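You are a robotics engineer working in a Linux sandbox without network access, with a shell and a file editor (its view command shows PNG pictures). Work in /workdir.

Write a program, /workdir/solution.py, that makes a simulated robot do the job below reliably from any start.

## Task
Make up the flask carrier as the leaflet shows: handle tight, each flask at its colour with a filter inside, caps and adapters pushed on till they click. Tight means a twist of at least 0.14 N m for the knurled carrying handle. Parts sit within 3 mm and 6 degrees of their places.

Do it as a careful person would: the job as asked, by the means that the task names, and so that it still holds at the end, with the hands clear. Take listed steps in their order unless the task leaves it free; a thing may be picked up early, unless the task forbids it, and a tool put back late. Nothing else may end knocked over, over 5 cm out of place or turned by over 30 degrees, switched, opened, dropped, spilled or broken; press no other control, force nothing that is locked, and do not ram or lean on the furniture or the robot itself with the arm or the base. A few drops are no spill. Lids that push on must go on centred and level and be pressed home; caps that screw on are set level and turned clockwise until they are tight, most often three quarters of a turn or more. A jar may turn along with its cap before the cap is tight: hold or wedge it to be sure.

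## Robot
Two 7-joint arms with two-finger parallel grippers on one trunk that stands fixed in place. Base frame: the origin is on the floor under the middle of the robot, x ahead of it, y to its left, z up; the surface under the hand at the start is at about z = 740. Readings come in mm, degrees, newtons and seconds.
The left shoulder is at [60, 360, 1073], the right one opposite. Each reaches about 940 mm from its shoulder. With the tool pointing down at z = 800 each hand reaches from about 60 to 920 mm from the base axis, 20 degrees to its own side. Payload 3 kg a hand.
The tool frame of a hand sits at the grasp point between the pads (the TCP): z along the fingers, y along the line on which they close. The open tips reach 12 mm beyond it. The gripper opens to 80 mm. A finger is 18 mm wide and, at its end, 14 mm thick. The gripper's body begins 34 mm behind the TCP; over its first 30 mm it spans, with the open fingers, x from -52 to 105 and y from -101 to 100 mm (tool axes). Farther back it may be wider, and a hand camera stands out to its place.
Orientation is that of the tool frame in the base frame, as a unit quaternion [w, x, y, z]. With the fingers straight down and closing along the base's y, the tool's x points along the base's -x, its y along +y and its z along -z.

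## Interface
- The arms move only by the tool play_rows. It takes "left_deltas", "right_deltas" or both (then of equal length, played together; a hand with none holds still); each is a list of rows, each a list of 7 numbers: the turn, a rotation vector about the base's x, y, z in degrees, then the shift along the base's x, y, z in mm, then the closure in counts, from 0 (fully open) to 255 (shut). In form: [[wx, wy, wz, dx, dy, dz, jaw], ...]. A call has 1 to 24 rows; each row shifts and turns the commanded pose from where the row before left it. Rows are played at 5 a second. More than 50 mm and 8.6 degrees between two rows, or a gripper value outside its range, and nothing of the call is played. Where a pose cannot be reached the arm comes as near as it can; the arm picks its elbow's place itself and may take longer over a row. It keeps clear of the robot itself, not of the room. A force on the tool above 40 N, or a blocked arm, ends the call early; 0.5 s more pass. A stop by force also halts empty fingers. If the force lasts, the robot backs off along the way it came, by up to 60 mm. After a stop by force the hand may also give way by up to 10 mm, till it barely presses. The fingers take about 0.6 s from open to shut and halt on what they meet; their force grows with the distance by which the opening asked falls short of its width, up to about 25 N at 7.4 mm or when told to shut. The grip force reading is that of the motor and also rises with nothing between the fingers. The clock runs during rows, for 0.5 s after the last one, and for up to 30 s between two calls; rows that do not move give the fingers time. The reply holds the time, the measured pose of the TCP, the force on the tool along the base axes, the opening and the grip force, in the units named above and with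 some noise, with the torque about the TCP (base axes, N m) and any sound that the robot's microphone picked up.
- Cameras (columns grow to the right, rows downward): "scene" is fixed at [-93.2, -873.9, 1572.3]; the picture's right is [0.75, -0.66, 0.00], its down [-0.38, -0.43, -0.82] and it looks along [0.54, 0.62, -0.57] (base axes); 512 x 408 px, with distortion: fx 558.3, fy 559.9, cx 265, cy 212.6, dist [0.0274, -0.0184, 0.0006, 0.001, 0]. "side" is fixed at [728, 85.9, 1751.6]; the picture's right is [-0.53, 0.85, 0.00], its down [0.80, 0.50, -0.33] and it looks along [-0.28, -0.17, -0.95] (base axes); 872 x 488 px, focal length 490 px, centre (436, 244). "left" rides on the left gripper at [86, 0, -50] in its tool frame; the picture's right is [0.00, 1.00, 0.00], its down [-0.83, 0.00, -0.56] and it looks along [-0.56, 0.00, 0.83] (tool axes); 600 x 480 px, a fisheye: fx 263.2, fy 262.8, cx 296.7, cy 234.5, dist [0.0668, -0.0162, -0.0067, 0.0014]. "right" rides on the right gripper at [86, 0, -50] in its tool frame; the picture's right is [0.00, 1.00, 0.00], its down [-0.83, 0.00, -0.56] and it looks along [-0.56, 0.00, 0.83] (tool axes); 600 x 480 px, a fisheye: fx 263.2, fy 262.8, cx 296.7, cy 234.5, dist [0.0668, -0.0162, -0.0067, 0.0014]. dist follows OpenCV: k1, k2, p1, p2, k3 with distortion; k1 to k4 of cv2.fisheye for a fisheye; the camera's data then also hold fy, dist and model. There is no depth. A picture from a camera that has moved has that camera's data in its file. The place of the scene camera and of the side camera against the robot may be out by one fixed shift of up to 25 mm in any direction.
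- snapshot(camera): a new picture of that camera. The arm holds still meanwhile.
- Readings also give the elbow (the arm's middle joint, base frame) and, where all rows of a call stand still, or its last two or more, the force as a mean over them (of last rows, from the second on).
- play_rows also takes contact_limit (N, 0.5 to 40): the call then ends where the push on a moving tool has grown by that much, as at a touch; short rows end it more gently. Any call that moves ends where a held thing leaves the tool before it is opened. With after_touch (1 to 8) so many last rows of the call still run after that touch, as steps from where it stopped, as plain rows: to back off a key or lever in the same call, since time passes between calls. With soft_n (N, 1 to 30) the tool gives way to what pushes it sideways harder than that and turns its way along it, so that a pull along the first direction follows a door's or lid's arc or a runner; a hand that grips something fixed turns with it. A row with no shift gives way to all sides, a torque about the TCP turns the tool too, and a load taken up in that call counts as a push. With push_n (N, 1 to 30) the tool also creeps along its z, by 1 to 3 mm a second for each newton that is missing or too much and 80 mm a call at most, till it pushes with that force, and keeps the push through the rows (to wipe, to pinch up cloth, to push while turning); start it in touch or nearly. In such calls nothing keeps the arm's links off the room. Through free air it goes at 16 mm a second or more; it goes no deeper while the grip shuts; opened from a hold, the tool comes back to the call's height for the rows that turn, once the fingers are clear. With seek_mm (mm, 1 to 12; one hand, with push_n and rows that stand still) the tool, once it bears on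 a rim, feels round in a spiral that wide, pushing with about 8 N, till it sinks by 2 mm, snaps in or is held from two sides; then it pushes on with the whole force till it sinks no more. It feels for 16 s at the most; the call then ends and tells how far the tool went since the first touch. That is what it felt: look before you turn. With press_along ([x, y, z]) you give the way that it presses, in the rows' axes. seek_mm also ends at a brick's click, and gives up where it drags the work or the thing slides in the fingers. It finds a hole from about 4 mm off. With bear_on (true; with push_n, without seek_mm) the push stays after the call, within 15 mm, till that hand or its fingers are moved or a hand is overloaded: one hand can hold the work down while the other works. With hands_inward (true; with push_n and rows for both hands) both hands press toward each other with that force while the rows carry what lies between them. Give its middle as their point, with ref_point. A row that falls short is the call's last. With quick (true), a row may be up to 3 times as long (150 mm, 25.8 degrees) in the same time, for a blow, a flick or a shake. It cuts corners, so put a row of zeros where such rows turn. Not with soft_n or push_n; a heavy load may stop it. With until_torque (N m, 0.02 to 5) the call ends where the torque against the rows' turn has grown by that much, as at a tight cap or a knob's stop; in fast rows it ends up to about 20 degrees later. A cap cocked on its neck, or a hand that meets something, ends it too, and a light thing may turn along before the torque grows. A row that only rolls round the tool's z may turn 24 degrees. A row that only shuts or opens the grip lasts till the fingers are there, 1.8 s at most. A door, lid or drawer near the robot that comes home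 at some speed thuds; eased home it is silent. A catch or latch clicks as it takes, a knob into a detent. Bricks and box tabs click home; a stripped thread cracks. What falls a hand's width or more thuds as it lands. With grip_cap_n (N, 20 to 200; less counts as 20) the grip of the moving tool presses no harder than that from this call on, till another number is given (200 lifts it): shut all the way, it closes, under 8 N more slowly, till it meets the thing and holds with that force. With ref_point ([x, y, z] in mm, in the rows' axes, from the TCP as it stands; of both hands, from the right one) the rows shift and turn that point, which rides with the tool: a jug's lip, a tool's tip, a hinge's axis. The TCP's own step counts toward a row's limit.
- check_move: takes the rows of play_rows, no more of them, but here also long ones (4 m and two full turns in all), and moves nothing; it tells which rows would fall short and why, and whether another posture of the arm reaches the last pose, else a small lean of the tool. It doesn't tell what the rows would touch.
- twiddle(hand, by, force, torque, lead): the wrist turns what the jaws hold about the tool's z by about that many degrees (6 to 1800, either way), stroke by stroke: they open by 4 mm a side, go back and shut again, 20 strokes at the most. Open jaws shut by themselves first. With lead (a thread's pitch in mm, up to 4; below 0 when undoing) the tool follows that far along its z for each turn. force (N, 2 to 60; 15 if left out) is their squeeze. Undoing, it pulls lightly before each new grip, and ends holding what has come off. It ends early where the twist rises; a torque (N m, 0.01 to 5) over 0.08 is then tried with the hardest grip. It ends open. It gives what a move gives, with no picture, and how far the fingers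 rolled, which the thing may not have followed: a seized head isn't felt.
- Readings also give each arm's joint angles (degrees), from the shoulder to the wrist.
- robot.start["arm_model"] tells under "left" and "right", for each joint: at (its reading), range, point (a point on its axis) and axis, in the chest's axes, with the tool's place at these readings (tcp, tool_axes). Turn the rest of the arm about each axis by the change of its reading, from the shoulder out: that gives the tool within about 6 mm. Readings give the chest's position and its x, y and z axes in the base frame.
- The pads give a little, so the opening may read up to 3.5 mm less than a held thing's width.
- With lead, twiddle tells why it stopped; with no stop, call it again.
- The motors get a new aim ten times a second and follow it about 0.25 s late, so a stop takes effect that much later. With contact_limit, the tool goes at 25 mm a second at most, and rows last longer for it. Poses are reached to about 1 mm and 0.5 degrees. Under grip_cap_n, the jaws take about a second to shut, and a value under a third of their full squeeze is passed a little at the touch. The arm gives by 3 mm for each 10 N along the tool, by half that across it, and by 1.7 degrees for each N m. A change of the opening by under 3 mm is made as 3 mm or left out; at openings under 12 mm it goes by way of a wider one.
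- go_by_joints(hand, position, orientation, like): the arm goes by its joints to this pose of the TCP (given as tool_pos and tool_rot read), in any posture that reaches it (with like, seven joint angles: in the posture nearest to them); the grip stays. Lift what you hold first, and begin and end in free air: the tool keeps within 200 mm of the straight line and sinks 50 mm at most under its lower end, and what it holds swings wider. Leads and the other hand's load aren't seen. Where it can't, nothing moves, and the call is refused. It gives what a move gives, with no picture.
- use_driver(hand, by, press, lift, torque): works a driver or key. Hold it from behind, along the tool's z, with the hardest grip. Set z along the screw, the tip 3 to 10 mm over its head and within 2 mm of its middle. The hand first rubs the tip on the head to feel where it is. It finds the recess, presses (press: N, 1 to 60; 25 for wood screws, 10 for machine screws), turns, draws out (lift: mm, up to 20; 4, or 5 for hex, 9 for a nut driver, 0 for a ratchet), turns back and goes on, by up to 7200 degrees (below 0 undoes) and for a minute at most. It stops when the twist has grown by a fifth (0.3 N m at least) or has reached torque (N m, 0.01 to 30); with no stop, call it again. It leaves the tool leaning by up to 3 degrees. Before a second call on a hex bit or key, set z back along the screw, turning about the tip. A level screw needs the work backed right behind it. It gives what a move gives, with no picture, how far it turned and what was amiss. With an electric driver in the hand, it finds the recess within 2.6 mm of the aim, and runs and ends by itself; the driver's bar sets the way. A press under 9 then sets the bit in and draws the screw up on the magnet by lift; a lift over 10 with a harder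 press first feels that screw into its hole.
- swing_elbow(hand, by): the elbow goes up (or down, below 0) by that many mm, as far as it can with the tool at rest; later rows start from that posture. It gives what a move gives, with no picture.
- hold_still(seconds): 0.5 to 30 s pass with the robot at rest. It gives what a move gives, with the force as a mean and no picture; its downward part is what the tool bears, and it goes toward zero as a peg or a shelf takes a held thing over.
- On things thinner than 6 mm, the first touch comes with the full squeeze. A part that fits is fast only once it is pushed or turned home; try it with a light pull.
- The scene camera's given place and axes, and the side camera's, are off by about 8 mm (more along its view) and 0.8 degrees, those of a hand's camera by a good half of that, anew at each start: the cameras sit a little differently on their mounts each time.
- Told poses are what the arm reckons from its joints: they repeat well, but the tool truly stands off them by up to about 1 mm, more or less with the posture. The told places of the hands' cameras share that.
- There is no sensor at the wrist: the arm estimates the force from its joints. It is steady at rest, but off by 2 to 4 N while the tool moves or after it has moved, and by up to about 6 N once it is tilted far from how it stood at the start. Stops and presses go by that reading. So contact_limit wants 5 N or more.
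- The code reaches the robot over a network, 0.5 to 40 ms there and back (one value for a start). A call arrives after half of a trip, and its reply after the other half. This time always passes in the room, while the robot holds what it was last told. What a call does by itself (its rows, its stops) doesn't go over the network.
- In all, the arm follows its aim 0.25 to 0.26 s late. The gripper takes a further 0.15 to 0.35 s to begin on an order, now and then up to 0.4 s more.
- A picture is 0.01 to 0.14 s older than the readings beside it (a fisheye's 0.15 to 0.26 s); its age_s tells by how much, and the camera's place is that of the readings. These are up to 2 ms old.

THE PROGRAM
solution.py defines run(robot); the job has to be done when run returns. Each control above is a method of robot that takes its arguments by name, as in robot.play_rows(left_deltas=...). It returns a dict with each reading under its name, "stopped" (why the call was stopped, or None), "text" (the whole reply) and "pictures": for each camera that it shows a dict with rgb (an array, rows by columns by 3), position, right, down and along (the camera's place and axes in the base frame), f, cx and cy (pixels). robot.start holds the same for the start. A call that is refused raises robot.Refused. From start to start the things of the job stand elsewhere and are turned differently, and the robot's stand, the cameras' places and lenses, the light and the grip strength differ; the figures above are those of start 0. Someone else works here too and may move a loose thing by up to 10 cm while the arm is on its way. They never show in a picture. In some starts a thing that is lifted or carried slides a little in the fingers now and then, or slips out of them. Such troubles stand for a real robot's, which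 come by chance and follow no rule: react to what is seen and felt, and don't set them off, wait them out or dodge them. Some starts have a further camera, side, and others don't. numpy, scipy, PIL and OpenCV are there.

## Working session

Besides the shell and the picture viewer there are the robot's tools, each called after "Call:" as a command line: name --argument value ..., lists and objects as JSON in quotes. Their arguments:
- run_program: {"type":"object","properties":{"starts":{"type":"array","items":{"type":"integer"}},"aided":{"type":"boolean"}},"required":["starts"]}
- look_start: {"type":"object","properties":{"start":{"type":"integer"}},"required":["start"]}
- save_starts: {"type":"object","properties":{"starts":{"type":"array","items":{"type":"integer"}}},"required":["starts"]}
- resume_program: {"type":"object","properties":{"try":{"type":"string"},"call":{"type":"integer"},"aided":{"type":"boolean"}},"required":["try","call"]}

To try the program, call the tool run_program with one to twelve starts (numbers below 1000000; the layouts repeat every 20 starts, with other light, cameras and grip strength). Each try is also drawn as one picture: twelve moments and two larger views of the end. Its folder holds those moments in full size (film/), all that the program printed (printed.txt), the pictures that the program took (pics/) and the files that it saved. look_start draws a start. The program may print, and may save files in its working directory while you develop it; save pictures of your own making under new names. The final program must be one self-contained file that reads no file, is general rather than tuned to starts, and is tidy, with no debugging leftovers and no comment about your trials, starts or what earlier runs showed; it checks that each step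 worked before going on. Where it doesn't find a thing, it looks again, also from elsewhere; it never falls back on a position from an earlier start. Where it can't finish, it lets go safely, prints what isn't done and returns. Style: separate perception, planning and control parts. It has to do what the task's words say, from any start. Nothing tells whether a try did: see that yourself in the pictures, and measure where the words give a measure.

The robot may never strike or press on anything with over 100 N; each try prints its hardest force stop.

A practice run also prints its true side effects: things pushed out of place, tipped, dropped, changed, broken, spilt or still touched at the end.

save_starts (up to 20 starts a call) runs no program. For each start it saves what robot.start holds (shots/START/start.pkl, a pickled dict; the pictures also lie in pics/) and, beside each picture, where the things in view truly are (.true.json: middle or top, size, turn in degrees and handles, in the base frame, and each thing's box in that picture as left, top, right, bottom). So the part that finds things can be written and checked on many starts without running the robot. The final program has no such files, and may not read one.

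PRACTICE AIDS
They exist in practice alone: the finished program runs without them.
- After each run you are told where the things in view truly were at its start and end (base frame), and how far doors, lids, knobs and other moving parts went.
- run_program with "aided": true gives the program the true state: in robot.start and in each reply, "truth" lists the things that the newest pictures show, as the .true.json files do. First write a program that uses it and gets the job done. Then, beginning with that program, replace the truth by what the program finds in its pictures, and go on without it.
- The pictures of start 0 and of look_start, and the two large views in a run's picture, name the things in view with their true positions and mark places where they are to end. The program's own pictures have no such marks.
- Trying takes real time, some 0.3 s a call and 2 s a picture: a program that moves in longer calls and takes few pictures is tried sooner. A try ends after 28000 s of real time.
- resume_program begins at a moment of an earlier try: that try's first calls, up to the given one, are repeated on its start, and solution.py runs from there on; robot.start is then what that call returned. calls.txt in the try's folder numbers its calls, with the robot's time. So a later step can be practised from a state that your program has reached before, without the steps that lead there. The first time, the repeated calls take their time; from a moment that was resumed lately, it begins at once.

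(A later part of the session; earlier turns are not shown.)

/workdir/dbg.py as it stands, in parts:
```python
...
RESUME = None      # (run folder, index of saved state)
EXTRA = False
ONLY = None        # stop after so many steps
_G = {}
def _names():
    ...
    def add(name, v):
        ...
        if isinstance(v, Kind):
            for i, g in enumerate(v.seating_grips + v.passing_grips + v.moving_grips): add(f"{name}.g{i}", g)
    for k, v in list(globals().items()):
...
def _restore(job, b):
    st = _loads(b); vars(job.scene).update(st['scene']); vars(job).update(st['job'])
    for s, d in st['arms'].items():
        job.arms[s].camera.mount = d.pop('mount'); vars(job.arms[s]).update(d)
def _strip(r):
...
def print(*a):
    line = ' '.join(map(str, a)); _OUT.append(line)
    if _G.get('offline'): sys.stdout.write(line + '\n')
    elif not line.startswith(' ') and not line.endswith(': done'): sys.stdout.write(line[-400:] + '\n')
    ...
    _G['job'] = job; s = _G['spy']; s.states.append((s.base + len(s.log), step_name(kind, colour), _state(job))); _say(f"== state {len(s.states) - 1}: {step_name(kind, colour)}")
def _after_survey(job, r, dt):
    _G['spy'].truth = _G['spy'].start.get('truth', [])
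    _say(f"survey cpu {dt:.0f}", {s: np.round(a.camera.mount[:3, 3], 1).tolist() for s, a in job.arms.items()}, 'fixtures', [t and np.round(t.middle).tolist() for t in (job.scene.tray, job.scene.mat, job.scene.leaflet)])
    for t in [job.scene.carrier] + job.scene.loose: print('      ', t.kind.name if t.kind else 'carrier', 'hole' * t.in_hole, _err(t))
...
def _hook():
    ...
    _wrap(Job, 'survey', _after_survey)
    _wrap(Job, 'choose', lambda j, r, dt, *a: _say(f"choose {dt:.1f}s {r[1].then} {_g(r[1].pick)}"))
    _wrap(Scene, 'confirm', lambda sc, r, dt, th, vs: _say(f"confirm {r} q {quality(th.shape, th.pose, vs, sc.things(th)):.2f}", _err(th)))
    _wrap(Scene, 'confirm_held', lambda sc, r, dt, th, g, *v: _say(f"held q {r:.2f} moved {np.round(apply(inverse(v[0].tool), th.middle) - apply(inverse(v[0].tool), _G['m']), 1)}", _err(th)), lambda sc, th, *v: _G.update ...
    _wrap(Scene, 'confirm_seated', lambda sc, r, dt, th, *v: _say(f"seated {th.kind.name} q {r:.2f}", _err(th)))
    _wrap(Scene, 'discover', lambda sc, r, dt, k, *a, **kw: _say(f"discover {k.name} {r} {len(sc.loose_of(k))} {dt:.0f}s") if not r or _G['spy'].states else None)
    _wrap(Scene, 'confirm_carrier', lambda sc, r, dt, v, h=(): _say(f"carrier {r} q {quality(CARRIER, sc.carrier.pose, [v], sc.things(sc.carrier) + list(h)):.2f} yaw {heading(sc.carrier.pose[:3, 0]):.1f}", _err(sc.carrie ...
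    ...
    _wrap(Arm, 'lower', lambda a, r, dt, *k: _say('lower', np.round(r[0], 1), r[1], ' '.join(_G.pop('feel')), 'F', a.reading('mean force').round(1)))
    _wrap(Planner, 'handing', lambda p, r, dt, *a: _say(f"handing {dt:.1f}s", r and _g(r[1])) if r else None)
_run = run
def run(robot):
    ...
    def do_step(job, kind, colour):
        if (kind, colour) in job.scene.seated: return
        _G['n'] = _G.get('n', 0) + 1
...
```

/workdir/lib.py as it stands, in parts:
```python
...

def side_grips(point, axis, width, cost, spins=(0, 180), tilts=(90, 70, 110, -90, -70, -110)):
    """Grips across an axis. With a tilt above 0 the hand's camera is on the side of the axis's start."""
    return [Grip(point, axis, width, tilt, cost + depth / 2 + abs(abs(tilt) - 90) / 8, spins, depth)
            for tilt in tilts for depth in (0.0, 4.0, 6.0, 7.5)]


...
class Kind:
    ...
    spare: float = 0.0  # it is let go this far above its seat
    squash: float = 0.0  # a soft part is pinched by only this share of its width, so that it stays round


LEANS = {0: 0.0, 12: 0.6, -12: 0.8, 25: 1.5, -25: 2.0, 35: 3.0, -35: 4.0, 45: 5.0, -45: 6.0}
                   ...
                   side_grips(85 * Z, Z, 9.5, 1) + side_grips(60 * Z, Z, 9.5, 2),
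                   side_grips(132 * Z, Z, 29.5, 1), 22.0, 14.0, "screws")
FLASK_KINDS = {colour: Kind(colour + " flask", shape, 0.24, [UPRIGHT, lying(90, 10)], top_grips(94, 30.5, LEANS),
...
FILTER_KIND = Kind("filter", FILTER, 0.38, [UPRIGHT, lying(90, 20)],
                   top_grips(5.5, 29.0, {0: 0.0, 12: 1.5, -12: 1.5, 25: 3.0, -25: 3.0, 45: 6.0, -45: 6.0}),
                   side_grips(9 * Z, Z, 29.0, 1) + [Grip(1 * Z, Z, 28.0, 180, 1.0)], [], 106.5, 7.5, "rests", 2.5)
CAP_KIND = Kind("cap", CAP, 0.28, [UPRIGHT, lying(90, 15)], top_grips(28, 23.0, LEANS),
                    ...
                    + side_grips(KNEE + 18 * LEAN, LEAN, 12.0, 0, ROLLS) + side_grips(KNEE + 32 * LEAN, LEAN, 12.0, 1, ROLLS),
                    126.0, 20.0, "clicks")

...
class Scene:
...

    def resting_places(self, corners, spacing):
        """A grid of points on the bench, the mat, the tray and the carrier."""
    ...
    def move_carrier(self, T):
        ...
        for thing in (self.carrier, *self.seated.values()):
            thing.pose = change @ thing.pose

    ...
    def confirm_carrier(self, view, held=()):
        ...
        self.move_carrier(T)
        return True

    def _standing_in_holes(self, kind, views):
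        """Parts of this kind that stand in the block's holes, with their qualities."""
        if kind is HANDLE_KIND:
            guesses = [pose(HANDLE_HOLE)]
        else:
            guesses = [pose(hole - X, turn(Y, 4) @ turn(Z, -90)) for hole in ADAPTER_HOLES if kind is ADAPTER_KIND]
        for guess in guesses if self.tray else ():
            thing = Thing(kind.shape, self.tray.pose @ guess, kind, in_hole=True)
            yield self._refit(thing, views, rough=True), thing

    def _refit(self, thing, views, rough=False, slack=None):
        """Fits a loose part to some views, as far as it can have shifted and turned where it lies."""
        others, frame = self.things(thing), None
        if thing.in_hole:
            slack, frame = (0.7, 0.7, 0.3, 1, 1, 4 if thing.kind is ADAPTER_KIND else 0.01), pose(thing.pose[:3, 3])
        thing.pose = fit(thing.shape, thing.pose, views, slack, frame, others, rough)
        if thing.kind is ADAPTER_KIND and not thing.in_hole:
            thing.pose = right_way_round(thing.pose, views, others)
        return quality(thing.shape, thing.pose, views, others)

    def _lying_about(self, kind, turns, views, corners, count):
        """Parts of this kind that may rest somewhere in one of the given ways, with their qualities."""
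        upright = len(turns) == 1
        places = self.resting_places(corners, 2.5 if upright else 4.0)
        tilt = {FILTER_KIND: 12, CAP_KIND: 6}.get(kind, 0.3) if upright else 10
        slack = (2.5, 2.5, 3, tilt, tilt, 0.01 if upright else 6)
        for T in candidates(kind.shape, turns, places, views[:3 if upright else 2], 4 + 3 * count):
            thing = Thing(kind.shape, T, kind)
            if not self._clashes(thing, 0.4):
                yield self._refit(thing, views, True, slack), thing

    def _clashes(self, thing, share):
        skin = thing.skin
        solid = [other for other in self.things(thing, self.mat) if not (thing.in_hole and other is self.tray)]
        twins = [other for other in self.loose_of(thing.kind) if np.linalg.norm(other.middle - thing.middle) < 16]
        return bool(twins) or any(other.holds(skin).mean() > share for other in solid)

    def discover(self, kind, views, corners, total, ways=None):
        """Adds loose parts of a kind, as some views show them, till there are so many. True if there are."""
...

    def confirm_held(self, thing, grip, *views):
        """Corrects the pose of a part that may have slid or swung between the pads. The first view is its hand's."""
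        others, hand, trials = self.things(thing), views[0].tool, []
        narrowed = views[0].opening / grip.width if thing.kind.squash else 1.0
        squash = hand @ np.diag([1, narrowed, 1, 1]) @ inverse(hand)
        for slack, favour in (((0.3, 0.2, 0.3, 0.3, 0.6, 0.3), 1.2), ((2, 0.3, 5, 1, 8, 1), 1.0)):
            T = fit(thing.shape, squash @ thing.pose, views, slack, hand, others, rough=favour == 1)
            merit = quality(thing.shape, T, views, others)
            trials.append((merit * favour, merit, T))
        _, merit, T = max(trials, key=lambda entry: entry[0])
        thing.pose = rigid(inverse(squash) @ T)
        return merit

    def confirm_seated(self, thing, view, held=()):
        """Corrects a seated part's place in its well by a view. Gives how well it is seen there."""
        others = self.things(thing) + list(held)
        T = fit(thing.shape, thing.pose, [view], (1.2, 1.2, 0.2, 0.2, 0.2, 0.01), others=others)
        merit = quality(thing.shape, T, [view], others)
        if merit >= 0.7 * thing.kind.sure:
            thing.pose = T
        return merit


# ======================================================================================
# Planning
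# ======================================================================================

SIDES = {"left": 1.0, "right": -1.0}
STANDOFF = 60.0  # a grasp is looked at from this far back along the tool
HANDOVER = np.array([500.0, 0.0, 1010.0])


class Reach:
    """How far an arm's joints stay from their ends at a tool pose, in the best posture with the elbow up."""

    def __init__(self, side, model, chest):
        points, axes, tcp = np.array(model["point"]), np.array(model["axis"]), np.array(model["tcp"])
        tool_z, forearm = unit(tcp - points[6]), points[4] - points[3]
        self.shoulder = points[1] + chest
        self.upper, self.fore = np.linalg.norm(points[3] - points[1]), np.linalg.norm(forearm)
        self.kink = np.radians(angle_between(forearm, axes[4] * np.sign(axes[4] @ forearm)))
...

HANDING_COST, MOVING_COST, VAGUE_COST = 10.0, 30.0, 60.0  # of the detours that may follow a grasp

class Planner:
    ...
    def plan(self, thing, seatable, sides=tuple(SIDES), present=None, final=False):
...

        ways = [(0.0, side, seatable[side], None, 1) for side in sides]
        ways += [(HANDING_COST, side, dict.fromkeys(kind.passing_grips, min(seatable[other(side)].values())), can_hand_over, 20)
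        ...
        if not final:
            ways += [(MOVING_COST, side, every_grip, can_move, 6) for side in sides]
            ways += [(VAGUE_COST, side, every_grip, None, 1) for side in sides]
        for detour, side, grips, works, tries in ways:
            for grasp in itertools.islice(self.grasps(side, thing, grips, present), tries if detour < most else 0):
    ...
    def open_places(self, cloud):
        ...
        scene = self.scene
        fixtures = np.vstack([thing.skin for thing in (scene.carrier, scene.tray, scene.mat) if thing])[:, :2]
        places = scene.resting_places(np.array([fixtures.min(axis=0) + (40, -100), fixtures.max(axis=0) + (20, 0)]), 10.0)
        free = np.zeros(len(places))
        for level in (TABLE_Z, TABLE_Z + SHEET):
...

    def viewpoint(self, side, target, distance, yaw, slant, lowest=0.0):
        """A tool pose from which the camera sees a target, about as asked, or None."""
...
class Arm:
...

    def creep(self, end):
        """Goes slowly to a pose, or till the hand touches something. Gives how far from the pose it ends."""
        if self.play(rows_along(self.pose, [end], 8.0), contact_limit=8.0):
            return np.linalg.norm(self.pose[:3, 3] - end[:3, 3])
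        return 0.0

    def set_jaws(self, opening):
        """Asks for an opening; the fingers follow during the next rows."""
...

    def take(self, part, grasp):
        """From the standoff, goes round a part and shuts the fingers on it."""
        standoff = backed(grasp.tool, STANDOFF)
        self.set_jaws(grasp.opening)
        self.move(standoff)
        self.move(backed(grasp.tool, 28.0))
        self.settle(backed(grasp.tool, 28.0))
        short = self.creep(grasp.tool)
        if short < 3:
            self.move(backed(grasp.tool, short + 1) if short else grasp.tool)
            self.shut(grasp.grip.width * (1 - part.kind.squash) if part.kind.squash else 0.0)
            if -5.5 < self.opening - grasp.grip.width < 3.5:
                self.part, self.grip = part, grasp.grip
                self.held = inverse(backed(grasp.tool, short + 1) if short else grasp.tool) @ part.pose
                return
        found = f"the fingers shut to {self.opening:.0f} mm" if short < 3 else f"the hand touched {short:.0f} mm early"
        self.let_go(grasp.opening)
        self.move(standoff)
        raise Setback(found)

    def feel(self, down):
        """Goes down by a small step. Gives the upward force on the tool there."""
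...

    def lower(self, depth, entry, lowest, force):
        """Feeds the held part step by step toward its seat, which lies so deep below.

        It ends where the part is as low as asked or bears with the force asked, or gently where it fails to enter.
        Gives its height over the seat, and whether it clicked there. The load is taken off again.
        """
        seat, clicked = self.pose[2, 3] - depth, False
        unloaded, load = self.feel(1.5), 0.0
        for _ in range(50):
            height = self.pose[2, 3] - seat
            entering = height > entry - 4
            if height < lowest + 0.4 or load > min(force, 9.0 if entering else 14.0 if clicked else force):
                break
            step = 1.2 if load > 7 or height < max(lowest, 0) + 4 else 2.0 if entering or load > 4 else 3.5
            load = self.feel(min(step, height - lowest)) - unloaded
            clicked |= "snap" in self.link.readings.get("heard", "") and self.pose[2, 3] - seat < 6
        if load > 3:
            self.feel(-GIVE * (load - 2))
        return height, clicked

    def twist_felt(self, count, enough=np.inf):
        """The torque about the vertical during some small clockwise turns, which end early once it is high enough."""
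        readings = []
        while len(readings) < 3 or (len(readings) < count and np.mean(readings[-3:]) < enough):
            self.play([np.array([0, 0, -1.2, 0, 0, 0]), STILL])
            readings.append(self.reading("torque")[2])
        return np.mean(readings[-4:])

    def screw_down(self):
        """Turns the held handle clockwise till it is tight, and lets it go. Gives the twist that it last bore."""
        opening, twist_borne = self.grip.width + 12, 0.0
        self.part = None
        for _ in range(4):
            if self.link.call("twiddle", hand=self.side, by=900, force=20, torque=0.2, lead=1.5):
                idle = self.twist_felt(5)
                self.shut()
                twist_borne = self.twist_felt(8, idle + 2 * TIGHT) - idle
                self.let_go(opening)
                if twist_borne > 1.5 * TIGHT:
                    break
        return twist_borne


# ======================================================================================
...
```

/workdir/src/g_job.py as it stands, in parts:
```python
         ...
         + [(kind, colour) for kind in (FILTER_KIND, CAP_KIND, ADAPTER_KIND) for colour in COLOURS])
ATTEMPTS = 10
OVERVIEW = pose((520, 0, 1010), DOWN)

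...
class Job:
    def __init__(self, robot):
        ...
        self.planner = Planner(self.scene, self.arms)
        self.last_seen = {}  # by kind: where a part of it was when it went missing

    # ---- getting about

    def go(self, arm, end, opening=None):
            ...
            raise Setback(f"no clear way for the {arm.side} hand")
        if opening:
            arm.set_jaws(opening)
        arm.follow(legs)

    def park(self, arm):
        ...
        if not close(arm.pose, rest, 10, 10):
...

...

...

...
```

View /workdir/v/a.png

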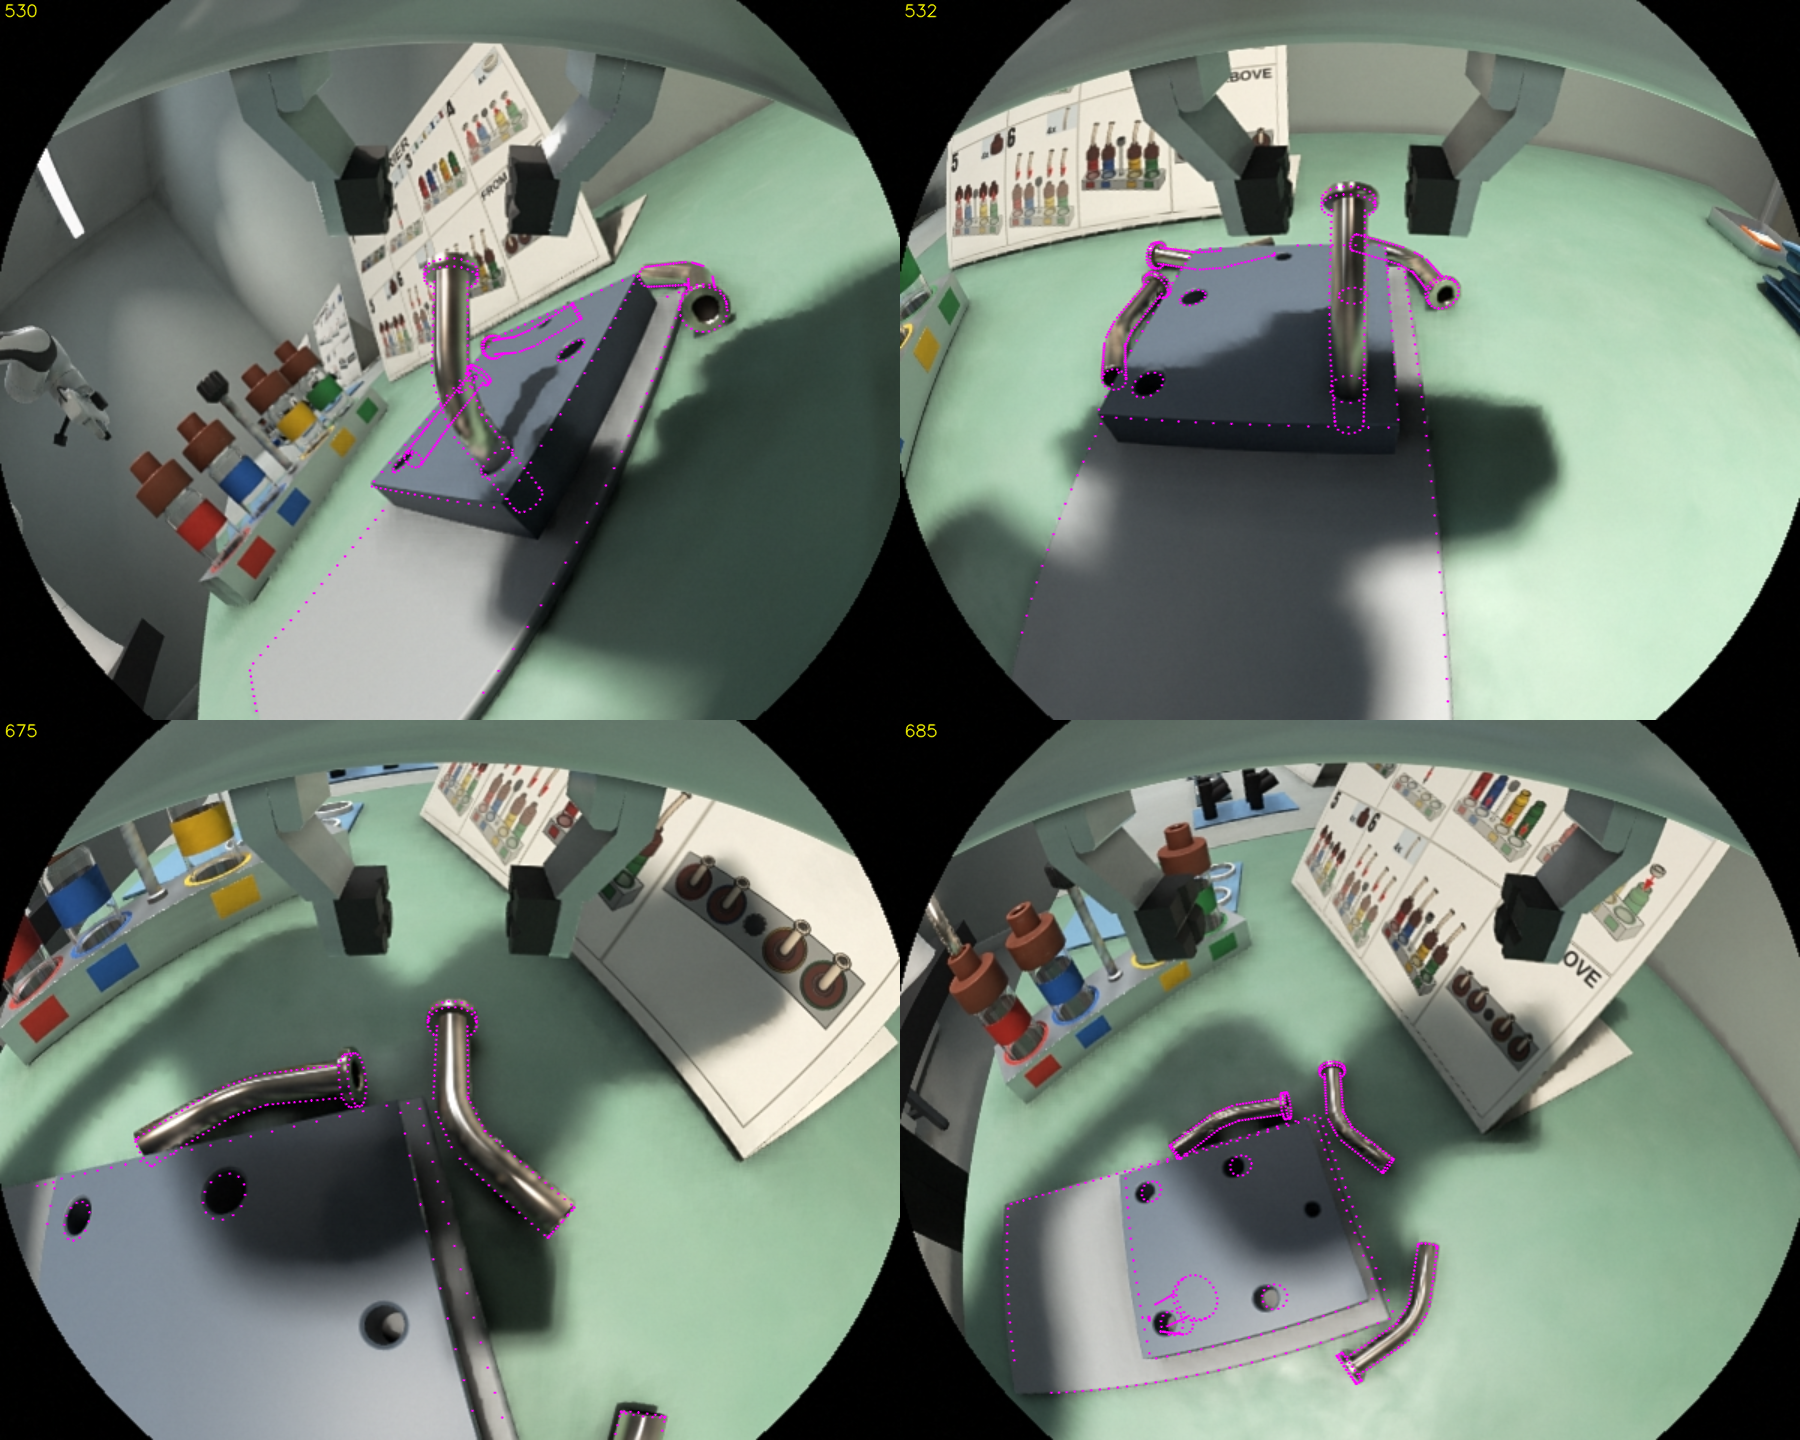

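```bash
cd /workdir; cat > e1.py <<'EOF'
from sub import *
# ---- models
sub('b_','''def side_grips(point, axis, width, cost, spins=(0, 180), tilts=(90, 70, 110, -90, -70, -110)):
    """Grips across an axis. With a tilt above 0 the hand's camera is on the side of the axis's start."""
    return [Grip(point, axis, width, tilt, cost + depth / 2 + abs(abs(tilt) - 90) / 8, spins, depth)
            for tilt in tilts for depth in (0.0, 4.0, 6.0, 7.5)]
''','''def side_grips(point, axis, width, cost, spins=(0, 180), tilts=(90, 70, 110, -90, -70, -110), depths=(0, 4, 6, 7.5)):
    """Grips across an axis. With a tilt above 0 the hand's camera is on the side of the axis's start."""
    return [Grip(point, axis, width, tilt, cost + depth / 2 + abs(abs(tilt) - 90) / 8, spins, depth)
            for tilt in tilts for depth in depths]


def tip_grips(points, axis, width, spins=(0, 180)):
    """Grips with the very tips of the fingers, for a part beside which they can't go further down."""
    return [grip for point in points for grip in side_grips(point, axis, width, 0, spins, (90, -90), (10, 11.5, 13, 14.5))]
''')
sub('b_','''    squash: float = 0.0  # a soft part is pinched by only this share of its width, so that it stays round
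''','''    squash: float = 0.0  # a soft part is pinched by only this share of its width, so that it stays round
    dragging_grips: list = ()  # with these it can be slid along the bench, but not lifted
''')
sub('b_','''side_grips(132 * Z, Z, 29.5, 1), 22.0, 14.0, "screws")''','''side_grips(132 * Z, Z, 29.5, 1), 22.0, 14.0, "screws",
                   dragging_grips=tip_grips([35 * Z, 70 * Z, 105 * Z], Z, 9.5) + tip_grips([132 * Z], Z, 29.5))''')
sub('b_','''                    126.0, 20.0, "clicks")''','''                    126.0, 20.0, "clicks",
                    dragging_grips=tip_grips([8 * Z, 22 * Z, 35 * Z], Z, 12.0, ROLLS)
                    + tip_grips([KNEE + 12 * LEAN, KNEE + 22 * LEAN, KNEE + 33 * LEAN], LEAN, 12.0, ROLLS))''')
sub('z_','v.seating_grips + v.passing_grips + v.moving_grips','v.seating_grips + v.passing_grips + v.moving_grips + list(v.dragging_grips)')
# ---- planner
sub('e_','HANDING_COST, MOVING_COST, VAGUE_COST = 10.0, 30.0, 60.0','HANDING_COST, DRAGGING_COST, MOVING_COST, VAGUE_COST = 10.0, 28.0, 30.0, 60.0')
sub('e_','''        ways = [(0.0, side''','''        def can_drag(grasp):
            return self.dragging(grasp.side, thing, grasp.tool)

        ways = [(0.0, side''')
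sub('e_','''            ways += [(MOVING_COST''','''            ways += [(DRAGGING_COST, side, dict.fromkeys(kind.dragging_grips, 0.0), can_drag, 6) for side in sides]
            ways += [(MOVING_COST''')
sub('e_','''    def viewpoint(''','''    def dragging(self, side, thing, tool):
        """The level shift that best slides a part away from what lies beside it, or None if none gains much room."""
        cloud, skin = self.cloud(thing), thing.skin
        cloud = cloud[cloud[:, 2] > skin[:, 2].min() + 1]
        tree, options = cKDTree(cloud), []
        nearest = tree.query(skin)[0].min()
        for way in spokes(Z, 1.0, 0.3):
            rooms = [tree.query(skin + distance * way)[0].min() for distance in (8, 16, 28, 40)]
            clear = all(gap(hand_boxes(30), shifted(tool, distance * way + Z), cloud, False) > 0 for distance in (16, 28, 40))
            if clear and min(rooms) > nearest and rooms[-1] > nearest + 10 and self.scene.on_bench(skin + 40 * way).all():
                options.append((sum(rooms), 40 * way))
        options = [option for option in options if self.arms[side].reach.margin(shifted(tool, option[1])) > 3]
        return max(options, key=lambda option: option[0])[1] if options else None

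    def viewpoint(''')
sub('e_','''        fixtures = np.vstack([thing.skin for thing in (scene.carrier, scene.tray, scene.mat) if thing])[:, :2]
        places = scene.resting_places(np.array([fixtures.min(axis=0) + (40, -100), fixtures.max(axis=0) + (20, 0)]), 10.0)
''','''        places = scene.resting_places(scene.bench() + ((70, 0), (-70, 0)), 10.0)
''')
# ---- scene
sub('d_','''    def resting_places(''','''    def bench(self):
        """Two corners of the stretch round the fixtures that is sure to be bench."""
        fixtures = np.vstack([thing.skin for thing in (self.carrier, self.tray, self.mat) if thing])[:, :2]
        return np.array([fixtures.min(axis=0) - (30, 150), fixtures.max(axis=0) + (100, 0)])

    def on_bench(self, points):
        low, high = self.bench()
        return ((points[:, :2] > low) & (points[:, :2] < high)).all(axis=1)

    def resting_places(''')
sub('d_','thing.pose = change @ thing.pose','thing.pose = rigid(change @ thing.pose)')
between('d_','    def confirm_held(',None,'''    def confirm_held(self, thing, grip, *views):
        """Corrects the pose of a part that may have slid, swung or rolled between the pads. The first view is its hand's."""
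        others, hand, trials = self.things(thing), views[0].tool, []
        narrowed = views[0].opening / grip.width if thing.kind.squash else 1.0
        squash = hand @ np.diag([1, narrowed, 1, 1]) @ inverse(hand)
        axis = thing.pose[:3, :3] @ grip.axis
        across = unit(np.cross(hand[:3, 1], axis))
        frame = pose(apply(thing.pose, grip.point), np.column_stack([across, np.cross(axis, across), axis]))
        roll = 4.0 if thing.kind is ADAPTER_KIND else 0.01
        for slack, favour in (((0.3, 0.2, 0.3, 0.3, 0.6, roll), 1.2), ((3, 0.3, 5, 1, 8, 2 * roll), 1.0)):
            T = fit(thing.shape, squash @ thing.pose, views, slack, frame, others, rough=favour == 1)
            merit = quality(thing.shape, T, views, others)
            trials.append((merit * favour, merit, T))
        _, merit, T = max(trials, key=lambda entry: entry[0])
        thing.pose = rigid(inverse(squash) @ T)
        return merit

    def confirm_support(self, thing, view, held):
        """Corrects by a view where a seated part stands in the play of its well."""
        others = self.things(thing) + [held]
        T = fit(thing.shape, thing.pose, [view], (1.2, 1.2, 0.2, 0.2, 0.2, 0.01), others=others)
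        if quality(thing.shape, T, [view], others) >= 0.7 * thing.kind.sure:
            thing.pose = T

    def confirm_seated(self, thing, views):
        """Measures how a part sits that has just been put in its place. False if it is not there."""
        others, trials = self.things(thing), []
        roll = 6.0 if thing.kind is ADAPTER_KIND else 0.01
        for slack, favour in (((1, 1, 0.6, 0.6, 0.6, roll), 1.25), ((1.5, 1.5, 4, 6, 6, 2 * roll), 1.0)):
            T = fit(thing.shape, thing.pose, views, slack, pose(thing.pose[:3, 3]), others, rough=favour == 1)
            merit = quality(thing.shape, T, views, others)
            trials.append((merit * favour, merit, T))
        _, merit, T = max(trials, key=lambda entry: entry[0])
        if merit >= 0.7 * thing.kind.sure:
            thing.pose = T
        return merit >= 0.7 * thing.kind.sure

    def flaw(self, thing, colour):
        """What is wrong with how a seated part sits, or None."""
        off = inverse(self.goal(thing.kind, colour)) @ thing.pose
        if abs(off[2, 3]) > 2.7:
            return f"it sits {off[2, 3]:.0f} mm too high"
        if thing.tilt > 4:
            return f"it leans by {thing.tilt:.0f} degrees"
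        if thing.kind is ADAPTER_KIND and abs(heading(off[:3, 0])) > 2.5:
            return f"it is turned by {heading(off[:3, 0]):.0f} degrees"
        return None


''')
EOF
python3 e1.py; grep -n "confirm_seated" src/*.py
```

```text
src/d_scene.py:187:    def confirm_seated(self, thing, views):
src/g_job.py:199:                scene.confirm_seated(support, view, [part])
src/g_job.py:224:        merit = scene.confirm_seated(part, arm.look())
src/z_debug.py:106:    _wrap(Scene, 'confirm_seated', lambda sc, r, dt, th, *v: _say(f"seated {th.kind.name} q {r:.2f}", _err(th)))
```

```bash
cd /workdir; cat > e1.py <<'EOF'
from sub import *
sub('b_','''top_grips(5.5, 29.0, {0: 0.0, 12: 1.5, -12: 1.5, 25: 3.0, -25: 3.0, 45: 6.0, -45: 6.0}),''',
 '''top_grips(5.5, 29.0, {0: 0.0, 12: 1.5, -12: 1.5, 25: 3.0, -25: 3.0, 45: 6.0, -45: 6.0})
                   + top_grips(9.0, 29.0, {0: 8.0, 25: 10.0}),''')
between('f_','    def creep(','    def set_jaws','''    def creep(self, end):
        """Goes slowly to a pose, or till the hand touches something. Gives by how much it falls short."""
        way = unit(end[:3, 3] - self.pose[:3, 3])
        self.play(rows_along(self.pose, [end], 8.0) + [STILL], contact_limit=8.0)
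        return (end[:3, 3] - self.pose[:3, 3]) @ way

''')
between('f_','    def take(','    def feel(','''    def take(self, part, grasp):
        """From the standoff, goes round a part and shuts the fingers on it."""
        standoff = backed(grasp.tool, STANDOFF)
        self.set_jaws(grasp.opening)
        self.move(standoff)
        self.move(backed(grasp.tool, 28.0))
        self.settle(backed(grasp.tool, 28.0))
        short = self.creep(grasp.tool)
        end = backed(grasp.tool, short) if short > 1.2 else grasp.tool
        if short < 2.5:
            self.move(end)
            self.shut(grasp.grip.width * (1 - part.kind.squash) if part.kind.squash else 0.0)
            if -5.5 < self.opening - grasp.grip.width < 3.5:
                self.part, self.grip, self.held = part, grasp.grip, inverse(end) @ part.pose
                return
        found = f"the fingers shut to {self.opening:.0f} mm" if short < 2.5 else f"the hand touched {short:.0f} mm early"
        self.let_go(grasp.opening)
        self.move(standoff)
        raise Setback(found)

''')
between('f_','    def lower(','    def twist_felt','''    def lower(self, depth, entry, lowest, force):
        """Feeds the held part step by step toward its seat, which lies so deep below.

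        It ends where the part is as low as asked or bears with the force asked. Where the part fails to enter, it
        feels round for the opening once and else ends gently. Gives the height over the seat, and whether the part
        clicked there. The load is taken off again.
        """
        seat, clicked, sought = self.pose[2, 3] - depth, False, False
        unloaded, load = self.feel(1.5), 0.0
        for _ in range(60):
            height = self.pose[2, 3] - seat
            entering = height > entry - 4
            bears = load > min(force, 9.0 if entering else 14.0 if clicked else force)
            if height < lowest + 0.4 or (bears and (sought or not entering)):
                break
            step = 1.2 if load > 7 or height < max(lowest, 0) + 4 else 2.0 if entering or load > 4 else 3.5
            if bears:
                self.play([STILL] * 2, push_n=5.0, seek_mm=4.5, press_along=[0, 0, -1])
                step, sought = 0.0, True
            load = self.feel(min(step, height - lowest)) - unloaded
            clicked |= "snap" in self.link.readings.get("heard", "") and self.pose[2, 3] - seat < 8
        if load > 3:
            self.feel(-GIVE * (load - 2))
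        return height, clicked

''')
between('f_','    def screw_down(',None,'''    def screw_down(self):
        """Turns the held handle clockwise till it bears well over the twist that counts as tight. True if it does."""
        opening, self.part = self.grip.width + 12, None
        for _ in range(4):
            if self.link.call("twiddle", hand=self.side, by=900, force=20, torque=0.2, lead=1.5):
                idle = self.twist_felt(5)
                self.shut()
                borne = self.twist_felt(8, idle + 2 * TIGHT) - idle
                self.let_go(opening)
                if borne > 1.5 * TIGHT:
                    return True
        return False


''')
sub('g_','''        self.last_seen = {}  # by kind: where a part of it was when it went missing
''','''        self.last_seen = {}  # by kind: where a part of it was when it went missing
        self.fastened, self.done = set(), set()  # the steps whose part is home, and those checked by eye too
''')
sub('g_','''        if opening:
            arm.set_jaws(opening)
        arm.follow(legs)
''','''        if opening:
            if len(legs) > 1 and opening > arm.opening + 5:
                arm.follow([legs.pop(0)])
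            arm.set_jaws(opening)
        arm.follow(legs)
''')
between('g_','    def choose(','    def check_hold','''    def choose(self, kind, seatable):
        """The loose part of a kind that is easiest to bring on, with the grasp for it."""
        self.search(kind, thorough=not self.scene.loose_of(kind))
        things = self.scene.loose_of(kind)
        options = [(thing, grasp) for thing in things if (grasp := self.planner.plan(thing, seatable))]
        if options:
            return min(options, key=lambda option: option[1].cost)
        for thing in things:
            self.lose(thing)
        raise Setback("no way to take it was found" if things else "it was not found")

    def pick(self, kind, colour):
        """Looks closely at a loose part, takes it and lifts it, unless it is only to be dragged. Gives the arm."""
        seatable = self.planner.seatable(kind, colour)
        thing, grasp = self.choose(kind, seatable)
        arm, views = self.arms[grasp.side], []
        if thing.tilt > 10:
            facing = heading(-grasp.tool[:3, 0])
            views = self.look_at(arm, thing.middle, 170, [(facing - 70 * np.sign(facing), 30)])
        for _ in range(3):
            self.travel(arm, backed(grasp.tool, STANDOFF), grasp.opening)
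            views = views[-1:] + [arm.look()]
            if not self.scene.confirm(thing, views):
                self.lose(thing)
                raise Setback("it is no longer where it was seen")
            grasp = self.planner.plan(thing, seatable, [arm.side], arm.pose)
            if grasp is None:
                raise Setback("it lies otherwise than it seemed to")
            if close(backed(grasp.tool, STANDOFF), arm.pose, 12, 8):
                break
        else:
            self.travel(arm, backed(grasp.tool, STANDOFF), grasp.opening)
        self.lose(thing)
        try:
            arm.take(thing, grasp)
            if grasp.grip not in kind.dragging_grips:
                out = shifted(arm.pose, 24 * (thing.pose[:3, 2] if thing.in_hole else Z))
                thing.in_hole = False
                arm.follow([[out, shifted(out, 30 * Z)]], 14.0)
        except Setback:
            self.planner.shunned.append(grasp.tool)
            raise
        return arm

''')
between('g_','    def seating(','    def line_up','''    def seating(self, arm, colour, present=None):
        """The tool pose at which the held part is in its place, or None if it is held in the wrong way for that."""
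        kind = arm.part.kind
        found = arm.grip in kind.seating_grips and self.planner.seating(arm.side, kind, colour, arm.held, arm.grip.width, present)
        return found[1] if found else None

''')
sub('g_','scene.confirm_seated(support, view, [part])','scene.confirm_support(support, view, part)')
between('g_','    def seat(','    def hand_over','''    def push_home(self, arm, colour, depth, extra_force=0.0):
        """Lowers the held part onto its seat and fastens it there. Gives how far above the seat it has stuck, or 0."""
        kind = arm.part.kind
        lowest, force, slack = {"rests": (kind.spare, 5.0, 2.5), "clicks": (-5.0, 20.0 + extra_force, 6.0),
                                "screws": (2.0, 3.5, 7.5)}[kind.fastening]
        height, clicked = arm.lower(depth, kind.entry, lowest, force)
        if not clicked and height > max(lowest, 0) + slack:
            return height
        if clicked or kind.fastening == "rests" or (kind.fastening == "screws" and arm.screw_down()):
            self.fastened.add((kind, colour))
        return 0.0

    def leave(self, arm, part, colour):
        """Lets go of a part in its place, and checks that it is there, sits rightly and is fast."""
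        scene, step = self.scene, (part.kind, colour)
        arm.let_go(arm.grip.width + 9)
        part.pose, scene.seated[step] = scene.goal(*step), part
        arm.move(backed(arm.pose, STANDOFF))
        views = [arm.look()]
        seen = scene.confirm_seated(part, views)
        if not seen or scene.flaw(part, colour):
            facing = heading(-arm.pose[:3, 0])
            views += self.look_at(arm, part.middle, 150, [(facing - side * np.sign(facing), 35) for side in (55, 110)])
            part.pose = scene.goal(*step)
            seen = scene.confirm_seated(part, views)
        if not seen and (part.kind.fastening == "rests" or step not in self.fastened):
            self.fastened.discard(step)
            del scene.seated[step]
            raise Setback("it is not in its place")
        flaw = scene.flaw(part, colour) if step in self.fastened else "it is not fast yet"
        if flaw:
            raise Setback(flaw)
        self.done.add(step)

    def seat(self, arm, colour):
        """Puts the held part in its place."""
        part, depth = arm.part, self.line_up(arm, colour)
        hover = arm.pose
        height = self.push_home(arm, colour, depth)
        if height:
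            arm.move(shifted(hover, 10 * Z), 10.0)
            raise Setback(f"it stuck {height:.0f} mm above its seat")
        self.leave(arm, part, colour)

    def adjust(self, kind, colour):
        """Takes a seated part anew, sets it straight and, unless it is fast, pushes or turns it home."""
        part, seatable = self.scene.seated[kind, colour], self.planner.seatable(kind, colour)
        grasps = [grasp for side in SIDES if (grasp := next(self.planner.grasps(side, part, seatable[side]), None))]
        if not grasps:
            raise Setback("no way to take it again was found")
        grasp = min(grasps, key=lambda option: option.cost)
        arm = self.arms[grasp.side]
        self.travel(arm, backed(grasp.tool, STANDOFF), grasp.opening)
        self.scene.confirm_seated(part, [arm.look()])
        grasp = next(self.planner.grasps(arm.side, part, {grasp.grip: 0.0}, arm.pose), grasp)
        arm.take(part, grasp)
        try:
            tool = self.seating(arm, colour, arm.pose)
            if tool is not None:
                depth = arm.pose[2, 3] - tool[2, 3]
                arm.settle(shifted(tool, depth * Z))
                if kind.fastening == "rests" or (kind, colour) not in self.fastened:
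                    self.push_home(arm, colour, depth, extra_force=8.0)
        finally:
            self.leave(arm, part, colour)

''')
between('g_','    def hand_over','        giving, grasp = meeting','''    def hand_over(self, giver, new_grips):
        """Passes the held part to the other hand in one of some grips (with costs). False if there is no way to."""
        part, taker = giver.part, self.arms[other(giver.side)]
        meeting = self.planner.handing(giver.side, part, giver.held, giver.grip, new_grips)
        if meeting is None:
            return False
''')
between('g_','        return taker\n','    def finish','''        return True

    def set_down(self, arm, seatable=None):
        """Lays the held part down in the open; if seatable is given, so that it can go on. False if there is no way to."""
        part, tool = arm.part, self.planner.setting_down(arm.side, arm.part, arm.held, seatable)
        if tool is None:
            return False
        self.travel(arm, shifted(tool, 30 * Z))
        arm.creep(tool)
        self.let_lie(arm, 18.0)
        return True

    def let_lie(self, arm, play):
        """Lets go of the held part where it is."""
        self.scene.loose.append(arm.part)
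        arm.let_go(arm.grip.width + play)
        arm.move(backed(arm.pose, STANDOFF))

    def bring_on(self, arm, colour):
        """Seats the held part if its grip allows that, and else prepares a better grip."""
        kind = arm.part.kind
        if arm.grip in kind.dragging_grips:
            shift = self.planner.dragging(arm.side, arm.part, arm.pose)
            if shift is not None:
                arm.move(shifted(arm.pose, shift), 6.0)
            self.let_lie(arm, 7.0)
        elif self.seating(arm, colour) is not None:
            self.seat(arm, colour)
        else:
            self.check_hold(arm, arm.look())
            seatable = self.planner.seatable(kind, colour)
            if not (self.hand_over(arm, seatable[other(arm.side)]) or self.set_down(arm, seatable)
                    or self.hand_over(arm, dict.fromkeys(kind.passing_grips, 0.0)) or self.set_down(arm)):
                raise Setback("no way to change the grip on it was found")

    def attempt(self, kind, colour):
        """Takes a step a stage further."""
        if (kind, colour) in self.scene.seated:
            self.adjust(kind, colour)
            return
        arm = next((arm for arm in self.arms.values() if arm.part), None) or self.pick(kind, colour)
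        part = arm.part
        try:
            self.bring_on(arm, colour)
        except Setback:
            if not any(arm.part for arm in self.arms.values()) and part not in self.scene.things():
                self.lose(part)
            raise

    def do_step(self, kind, colour):
        """Works on a step till it is done. A part that stays in doubt in its place is left for the report."""
        step, adjustments = (kind, colour), 0
        self.planner.shunned.clear()
        for _ in range(ATTEMPTS):
            adjustments += step in self.scene.seated
            if step in self.done or adjustments > ADJUSTMENTS:
                break
            try:
                self.attempt(kind, colour)
            except Setback as setback:
                print(f"{step_name(kind, colour)}: {setback}")
        if step not in self.scene.seated:
            raise Setback(f"the {step_name(kind, colour)} could not be put in place")

''')
sub('g_','ATTEMPTS = 10\n','ATTEMPTS, ADJUSTMENTS = 16, 3  # for each step\n')
between('g_','def sides_for','def run','')
sub('g_','if step not in job.scene.seated]','if step not in job.done]')
# debug
between('z_',"    _wrap(Job, 'choose'","    _wrap(Scene, 'confirm',","""    _wrap(Job, 'choose', lambda j, r, dt, *a: _say(f"choose {dt:.1f}s {_g(r[1])}"))
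    _wrap(Job, 'set_down', lambda j, r, dt, *a: _say(f"set_down {r} {dt:.1f}s", r and _err(j.scene.loose[-1])))
    _wrap(Job, 'hand_over', lambda j, r, dt, *a: _say(f"hand_over {r} {dt:.1f}s"))
    _wrap(Job, 'let_lie', lambda j, r, dt, *a: _say(f"let lie", _err(j.scene.loose[-1])))
""")
between('z_',"    _wrap(Scene, 'confirm_seated'","    _wrap(Scene, 'discover'","""    _wrap(Scene, 'confirm_seated', lambda sc, r, dt, th, vs: _say(f"seated {th.kind.name} {r} q {quality(th.shape, th.pose, vs, sc.things(th)):.2f} dz {th.pose[2, 3] - TABLE_Z - th.kind.seat:.1f}", _yaw(sc, th), _err(th)))
    _wrap(Scene, 'confirm_support', lambda sc, r, dt, th, v, h: _say(f"support {th.kind.name} q {quality(th.shape, th.pose, [v], sc.things(th) + [h]):.2f}", _err(th)))
""")
between('z_',"    _wrap(Planner, 'handing'","_run = run","""    if OFFSET:
        old = Job.line_up
        def line_up(job, arm, colour):
            d = old(job, arm, colour); arm.move(shifted(arm.pose, np.array(OFFSET))); return d
        Job.line_up = line_up
def _yaw(sc, th):
    t = _true(th)
    return f"yaw {wrap(heading(th.pose[:3, 0]) - heading(sc.carrier.pose[:3, 0])):.1f} true {t and wrap(t['yaw'] - heading(sc.carrier.pose[:3, 0])):.1f}" if th.kind is ADAPTER_KIND and t else ''
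""")
sub('z_',"EXTRA = False\n","EXTRA = False\nOFFSET = None\n")
sub('z_',"if (kind, colour) in job.scene.seated: return","if (kind, colour) in job.done: return")
sub('z_',"def _after_survey(job, r, dt):\n","def _after_survey(job, r, dt):\n    if ONLY == 0: _before_attempt(job, HANDLE_KIND, None)\n")
sub('z_',"vars(job).update(st['job'])\n","vars(job).update(st['job'])\n    if 'done' not in st['job']: job.done = set(job.scene.seated); job.fastened = set(job.done)\n")
sub('z_',"    if _G.get('offline'): sys.stdout","    if _G.get('offline'): sys.stdout")
EOF
python3 e1.py; ./build.sh; python3 t16.py | head -22; sed -n '/def hand_over/,/def set_down/p' src/g_job.py
```

```text
red 0.05 {'left': {25: 5, 15: 5, -25: 3, -15: 0}, 'right': {25: 2, 15: 1, 35: 2, 45: 3, -25: 2, -15: 1, -35: 2}}
    [ 679.4 -346.2  788.7] True 0.02s right tilt 25 pt [ 0.  0. 44.] depth 0.0 open 30.0 yaw 0 lean 21 cost 3.1
    [ 778.5 -374.   749.5] False 1.57s right tilt -90 pt [ 0. 23. 70.] depth 10 open 19.0 yaw 14 lean 7 cost 38.3
    [ 806.9 -238.6  747.6] False 0.11s right tilt 90 pt [ 0.  0. 12.] depth 7.5 open 19.0 yaw 120 lean 3 cost 26.7
    [ 721.5 -223.7  750.8] False 1.83s right tilt 90 pt [ 0.  8. 55.] depth 11.5 open 30.0 yaw -13 lean 8 cost 35.7
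blue 0.06 {'left': {25: 7, 15: 6, -25: 5, -15: 2}, 'right': {25: 2, 15: 2, 35: 3, 45: 4, -25: 2, -15: 2, -35: 3}}
    [ 679.4 -346.2  788.7] True 0.02s right tilt 25 pt [ 0.  0. 44.] depth 0.0 open 30.0 yaw 0 lean 21 cost 3.8
    [ 778.5 -374.   749.5] False 1.57s right tilt -90 pt [ 0. 23. 70.] depth 10 open 19.0 yaw 14 lean 7 cost 38.3
    [ 806.9 -238.6  747.6] False 0.68s right tilt 90 pt [ 0.  0. 12.] depth 7.5 open 19.0 yaw 120 lean 3 cost 28.6
    [ 721.5 -223.7  750.8] False 1.76s right tilt 90 pt [ 0.  8. 55.] depth 11.5 open 30.0 yaw -13 lean 8 cost 35.7
yellow 0.05 {'left': {-15: 5}, 'right': {25: 2, 15: 2, 35: 3, 45: 4, -25: 2, -15: 2, -35: 3}}
    [ 679.4 -346.2  788.7] True 0.02s right tilt 25 pt [ 0.  0. 44.] depth 0.0 open 30.0 yaw 0 lean 21 cost 3.8
    [ 778.5 -374.   749.5] False 1.56s right tilt -90 pt [ 0. 23. 70.] depth 10 open 19.0 yaw 14 lean 7 cost 38.3
    [ 806.9 -238.6  747.6] False 1.06s right tilt 90 pt [ 0.  0. 12.] depth 7.5 open 19.0 yaw 120 lean 3 cost 31.1
    [ 721.5 -223.7  750.8] False 1.76s right tilt 90 pt [ 0.  8. 55.] depth 11.5 open 30.0 yaw -13 lean 8 cost 35.7
green 0.03 {'left': {}, 'right': {25: 5, 15: 4, 35: 6, -25: 5, -15: 4, -35: 6}}
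    [ 679.4 -346.2  788.7] True 0.01s right tilt 15 pt [ 0.  0. 43.] depth 0.0 open 30.0 yaw -0 lean 11 cost 6.1
    [ 778.5 -374.   749.5] False 1.49s right tilt -90 pt [ 0. 23. 70.] depth 10 open 19.0 yaw 14 lean 7 cost 38.3
    [ 806.9 -238.6  747.6] False 1.10s right tilt 90 pt [ 0. 23. 70.] depth 10 open 30.0 yaw 75 lean 8 cost 36.4
    [ 721.5 -223.7  750.8] False 1.66s right tilt 90 pt [ 0.  8. 55.] depth 11.5 open 30.0 yaw -13 lean 8 cost 35.7
blue 0.07 {'left': {25: 7, 15: 6, -25: 5, -15: 2}, 'right': {25: 2, 15: 2, 35: 3, 45: 4, -25: 2, -15: 2, -35: 3}}
    [ 778.5 -374.   749.5] False 1.44s right tilt -90 pt [ 0. 23. 70.] depth 10 open 19.0 yaw 14 lean 7 cost 38.3
    def hand_over(self, giver, new_grips):
        """Passes the held part to the other hand in one of some grips (with costs). False if there is no way to."""
        part, taker = giver.part, self.arms[other(giver.side)]
        meeting = self.planner.handing(giver.side, part, giver.held, giver.grip, new_grips)
        if meeting is None:
            return False
        giving, grasp = meeting
        on_part = inverse(giving @ giver.held) @ grasp.tool
        self.travel(giver, giving)
        self.go(taker, backed(grasp.tool, STANDOFF + 50), grasp.opening)
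        for _ in range(2):
            taker.move(backed(part.pose @ on_part, STANDOFF))
            self.scene.confirm_held(part, giver.grip, giver.look(), taker.look())
            giver.held = inverse(giver.pose) @ part.pose
        grasp.tool = part.pose @ on_part
        try:
            taker.take(part, grasp)
        except Setback:
            taker.move(backed(taker.pose, 60))
            raise
        giver.let_go(giver.grip.width + 12)
        giver.move(backed(giver.pose, STANDOFF + 50))
        return True

    def set_down(self, arm, seatable=None):
```

```bash
cd /workdir; python3 - <<'EOF'
from sub import *
sub('e_','HANDING_COST, DRAGGING_COST, MOVING_COST, VAGUE_COST = 10.0, 28.0, 30.0, 60.0','HANDING_COST, MOVING_COST, DRAGGING_COST, VAGUE_COST = 10.0, 26.0, 34.0, 70.0')
sub('e_','''            ways += [(DRAGGING_COST, side, dict.fromkeys(kind.dragging_grips, 0.0), can_drag, 6) for side in sides]
            ways += [(MOVING_COST, side, every_grip, can_move, 6) for side in sides]
''','''            ways += [(MOVING_COST, side, every_grip, can_move, 6) for side in sides]
            ways += [(DRAGGING_COST, side, dict.fromkeys(kind.dragging_grips, 0.0), can_drag, 6) for side in sides]
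''')
sub('e_','''        for way in spokes(Z, 1.0, 0.3):
''','''        for way in spokes(Z, 1.0, 0.3) if nearest < 25 else ():
''')
EOF
./build.sh dev "EXTRA=True; RESUME=('015_start2',4)"
```

```text
(no output)
```

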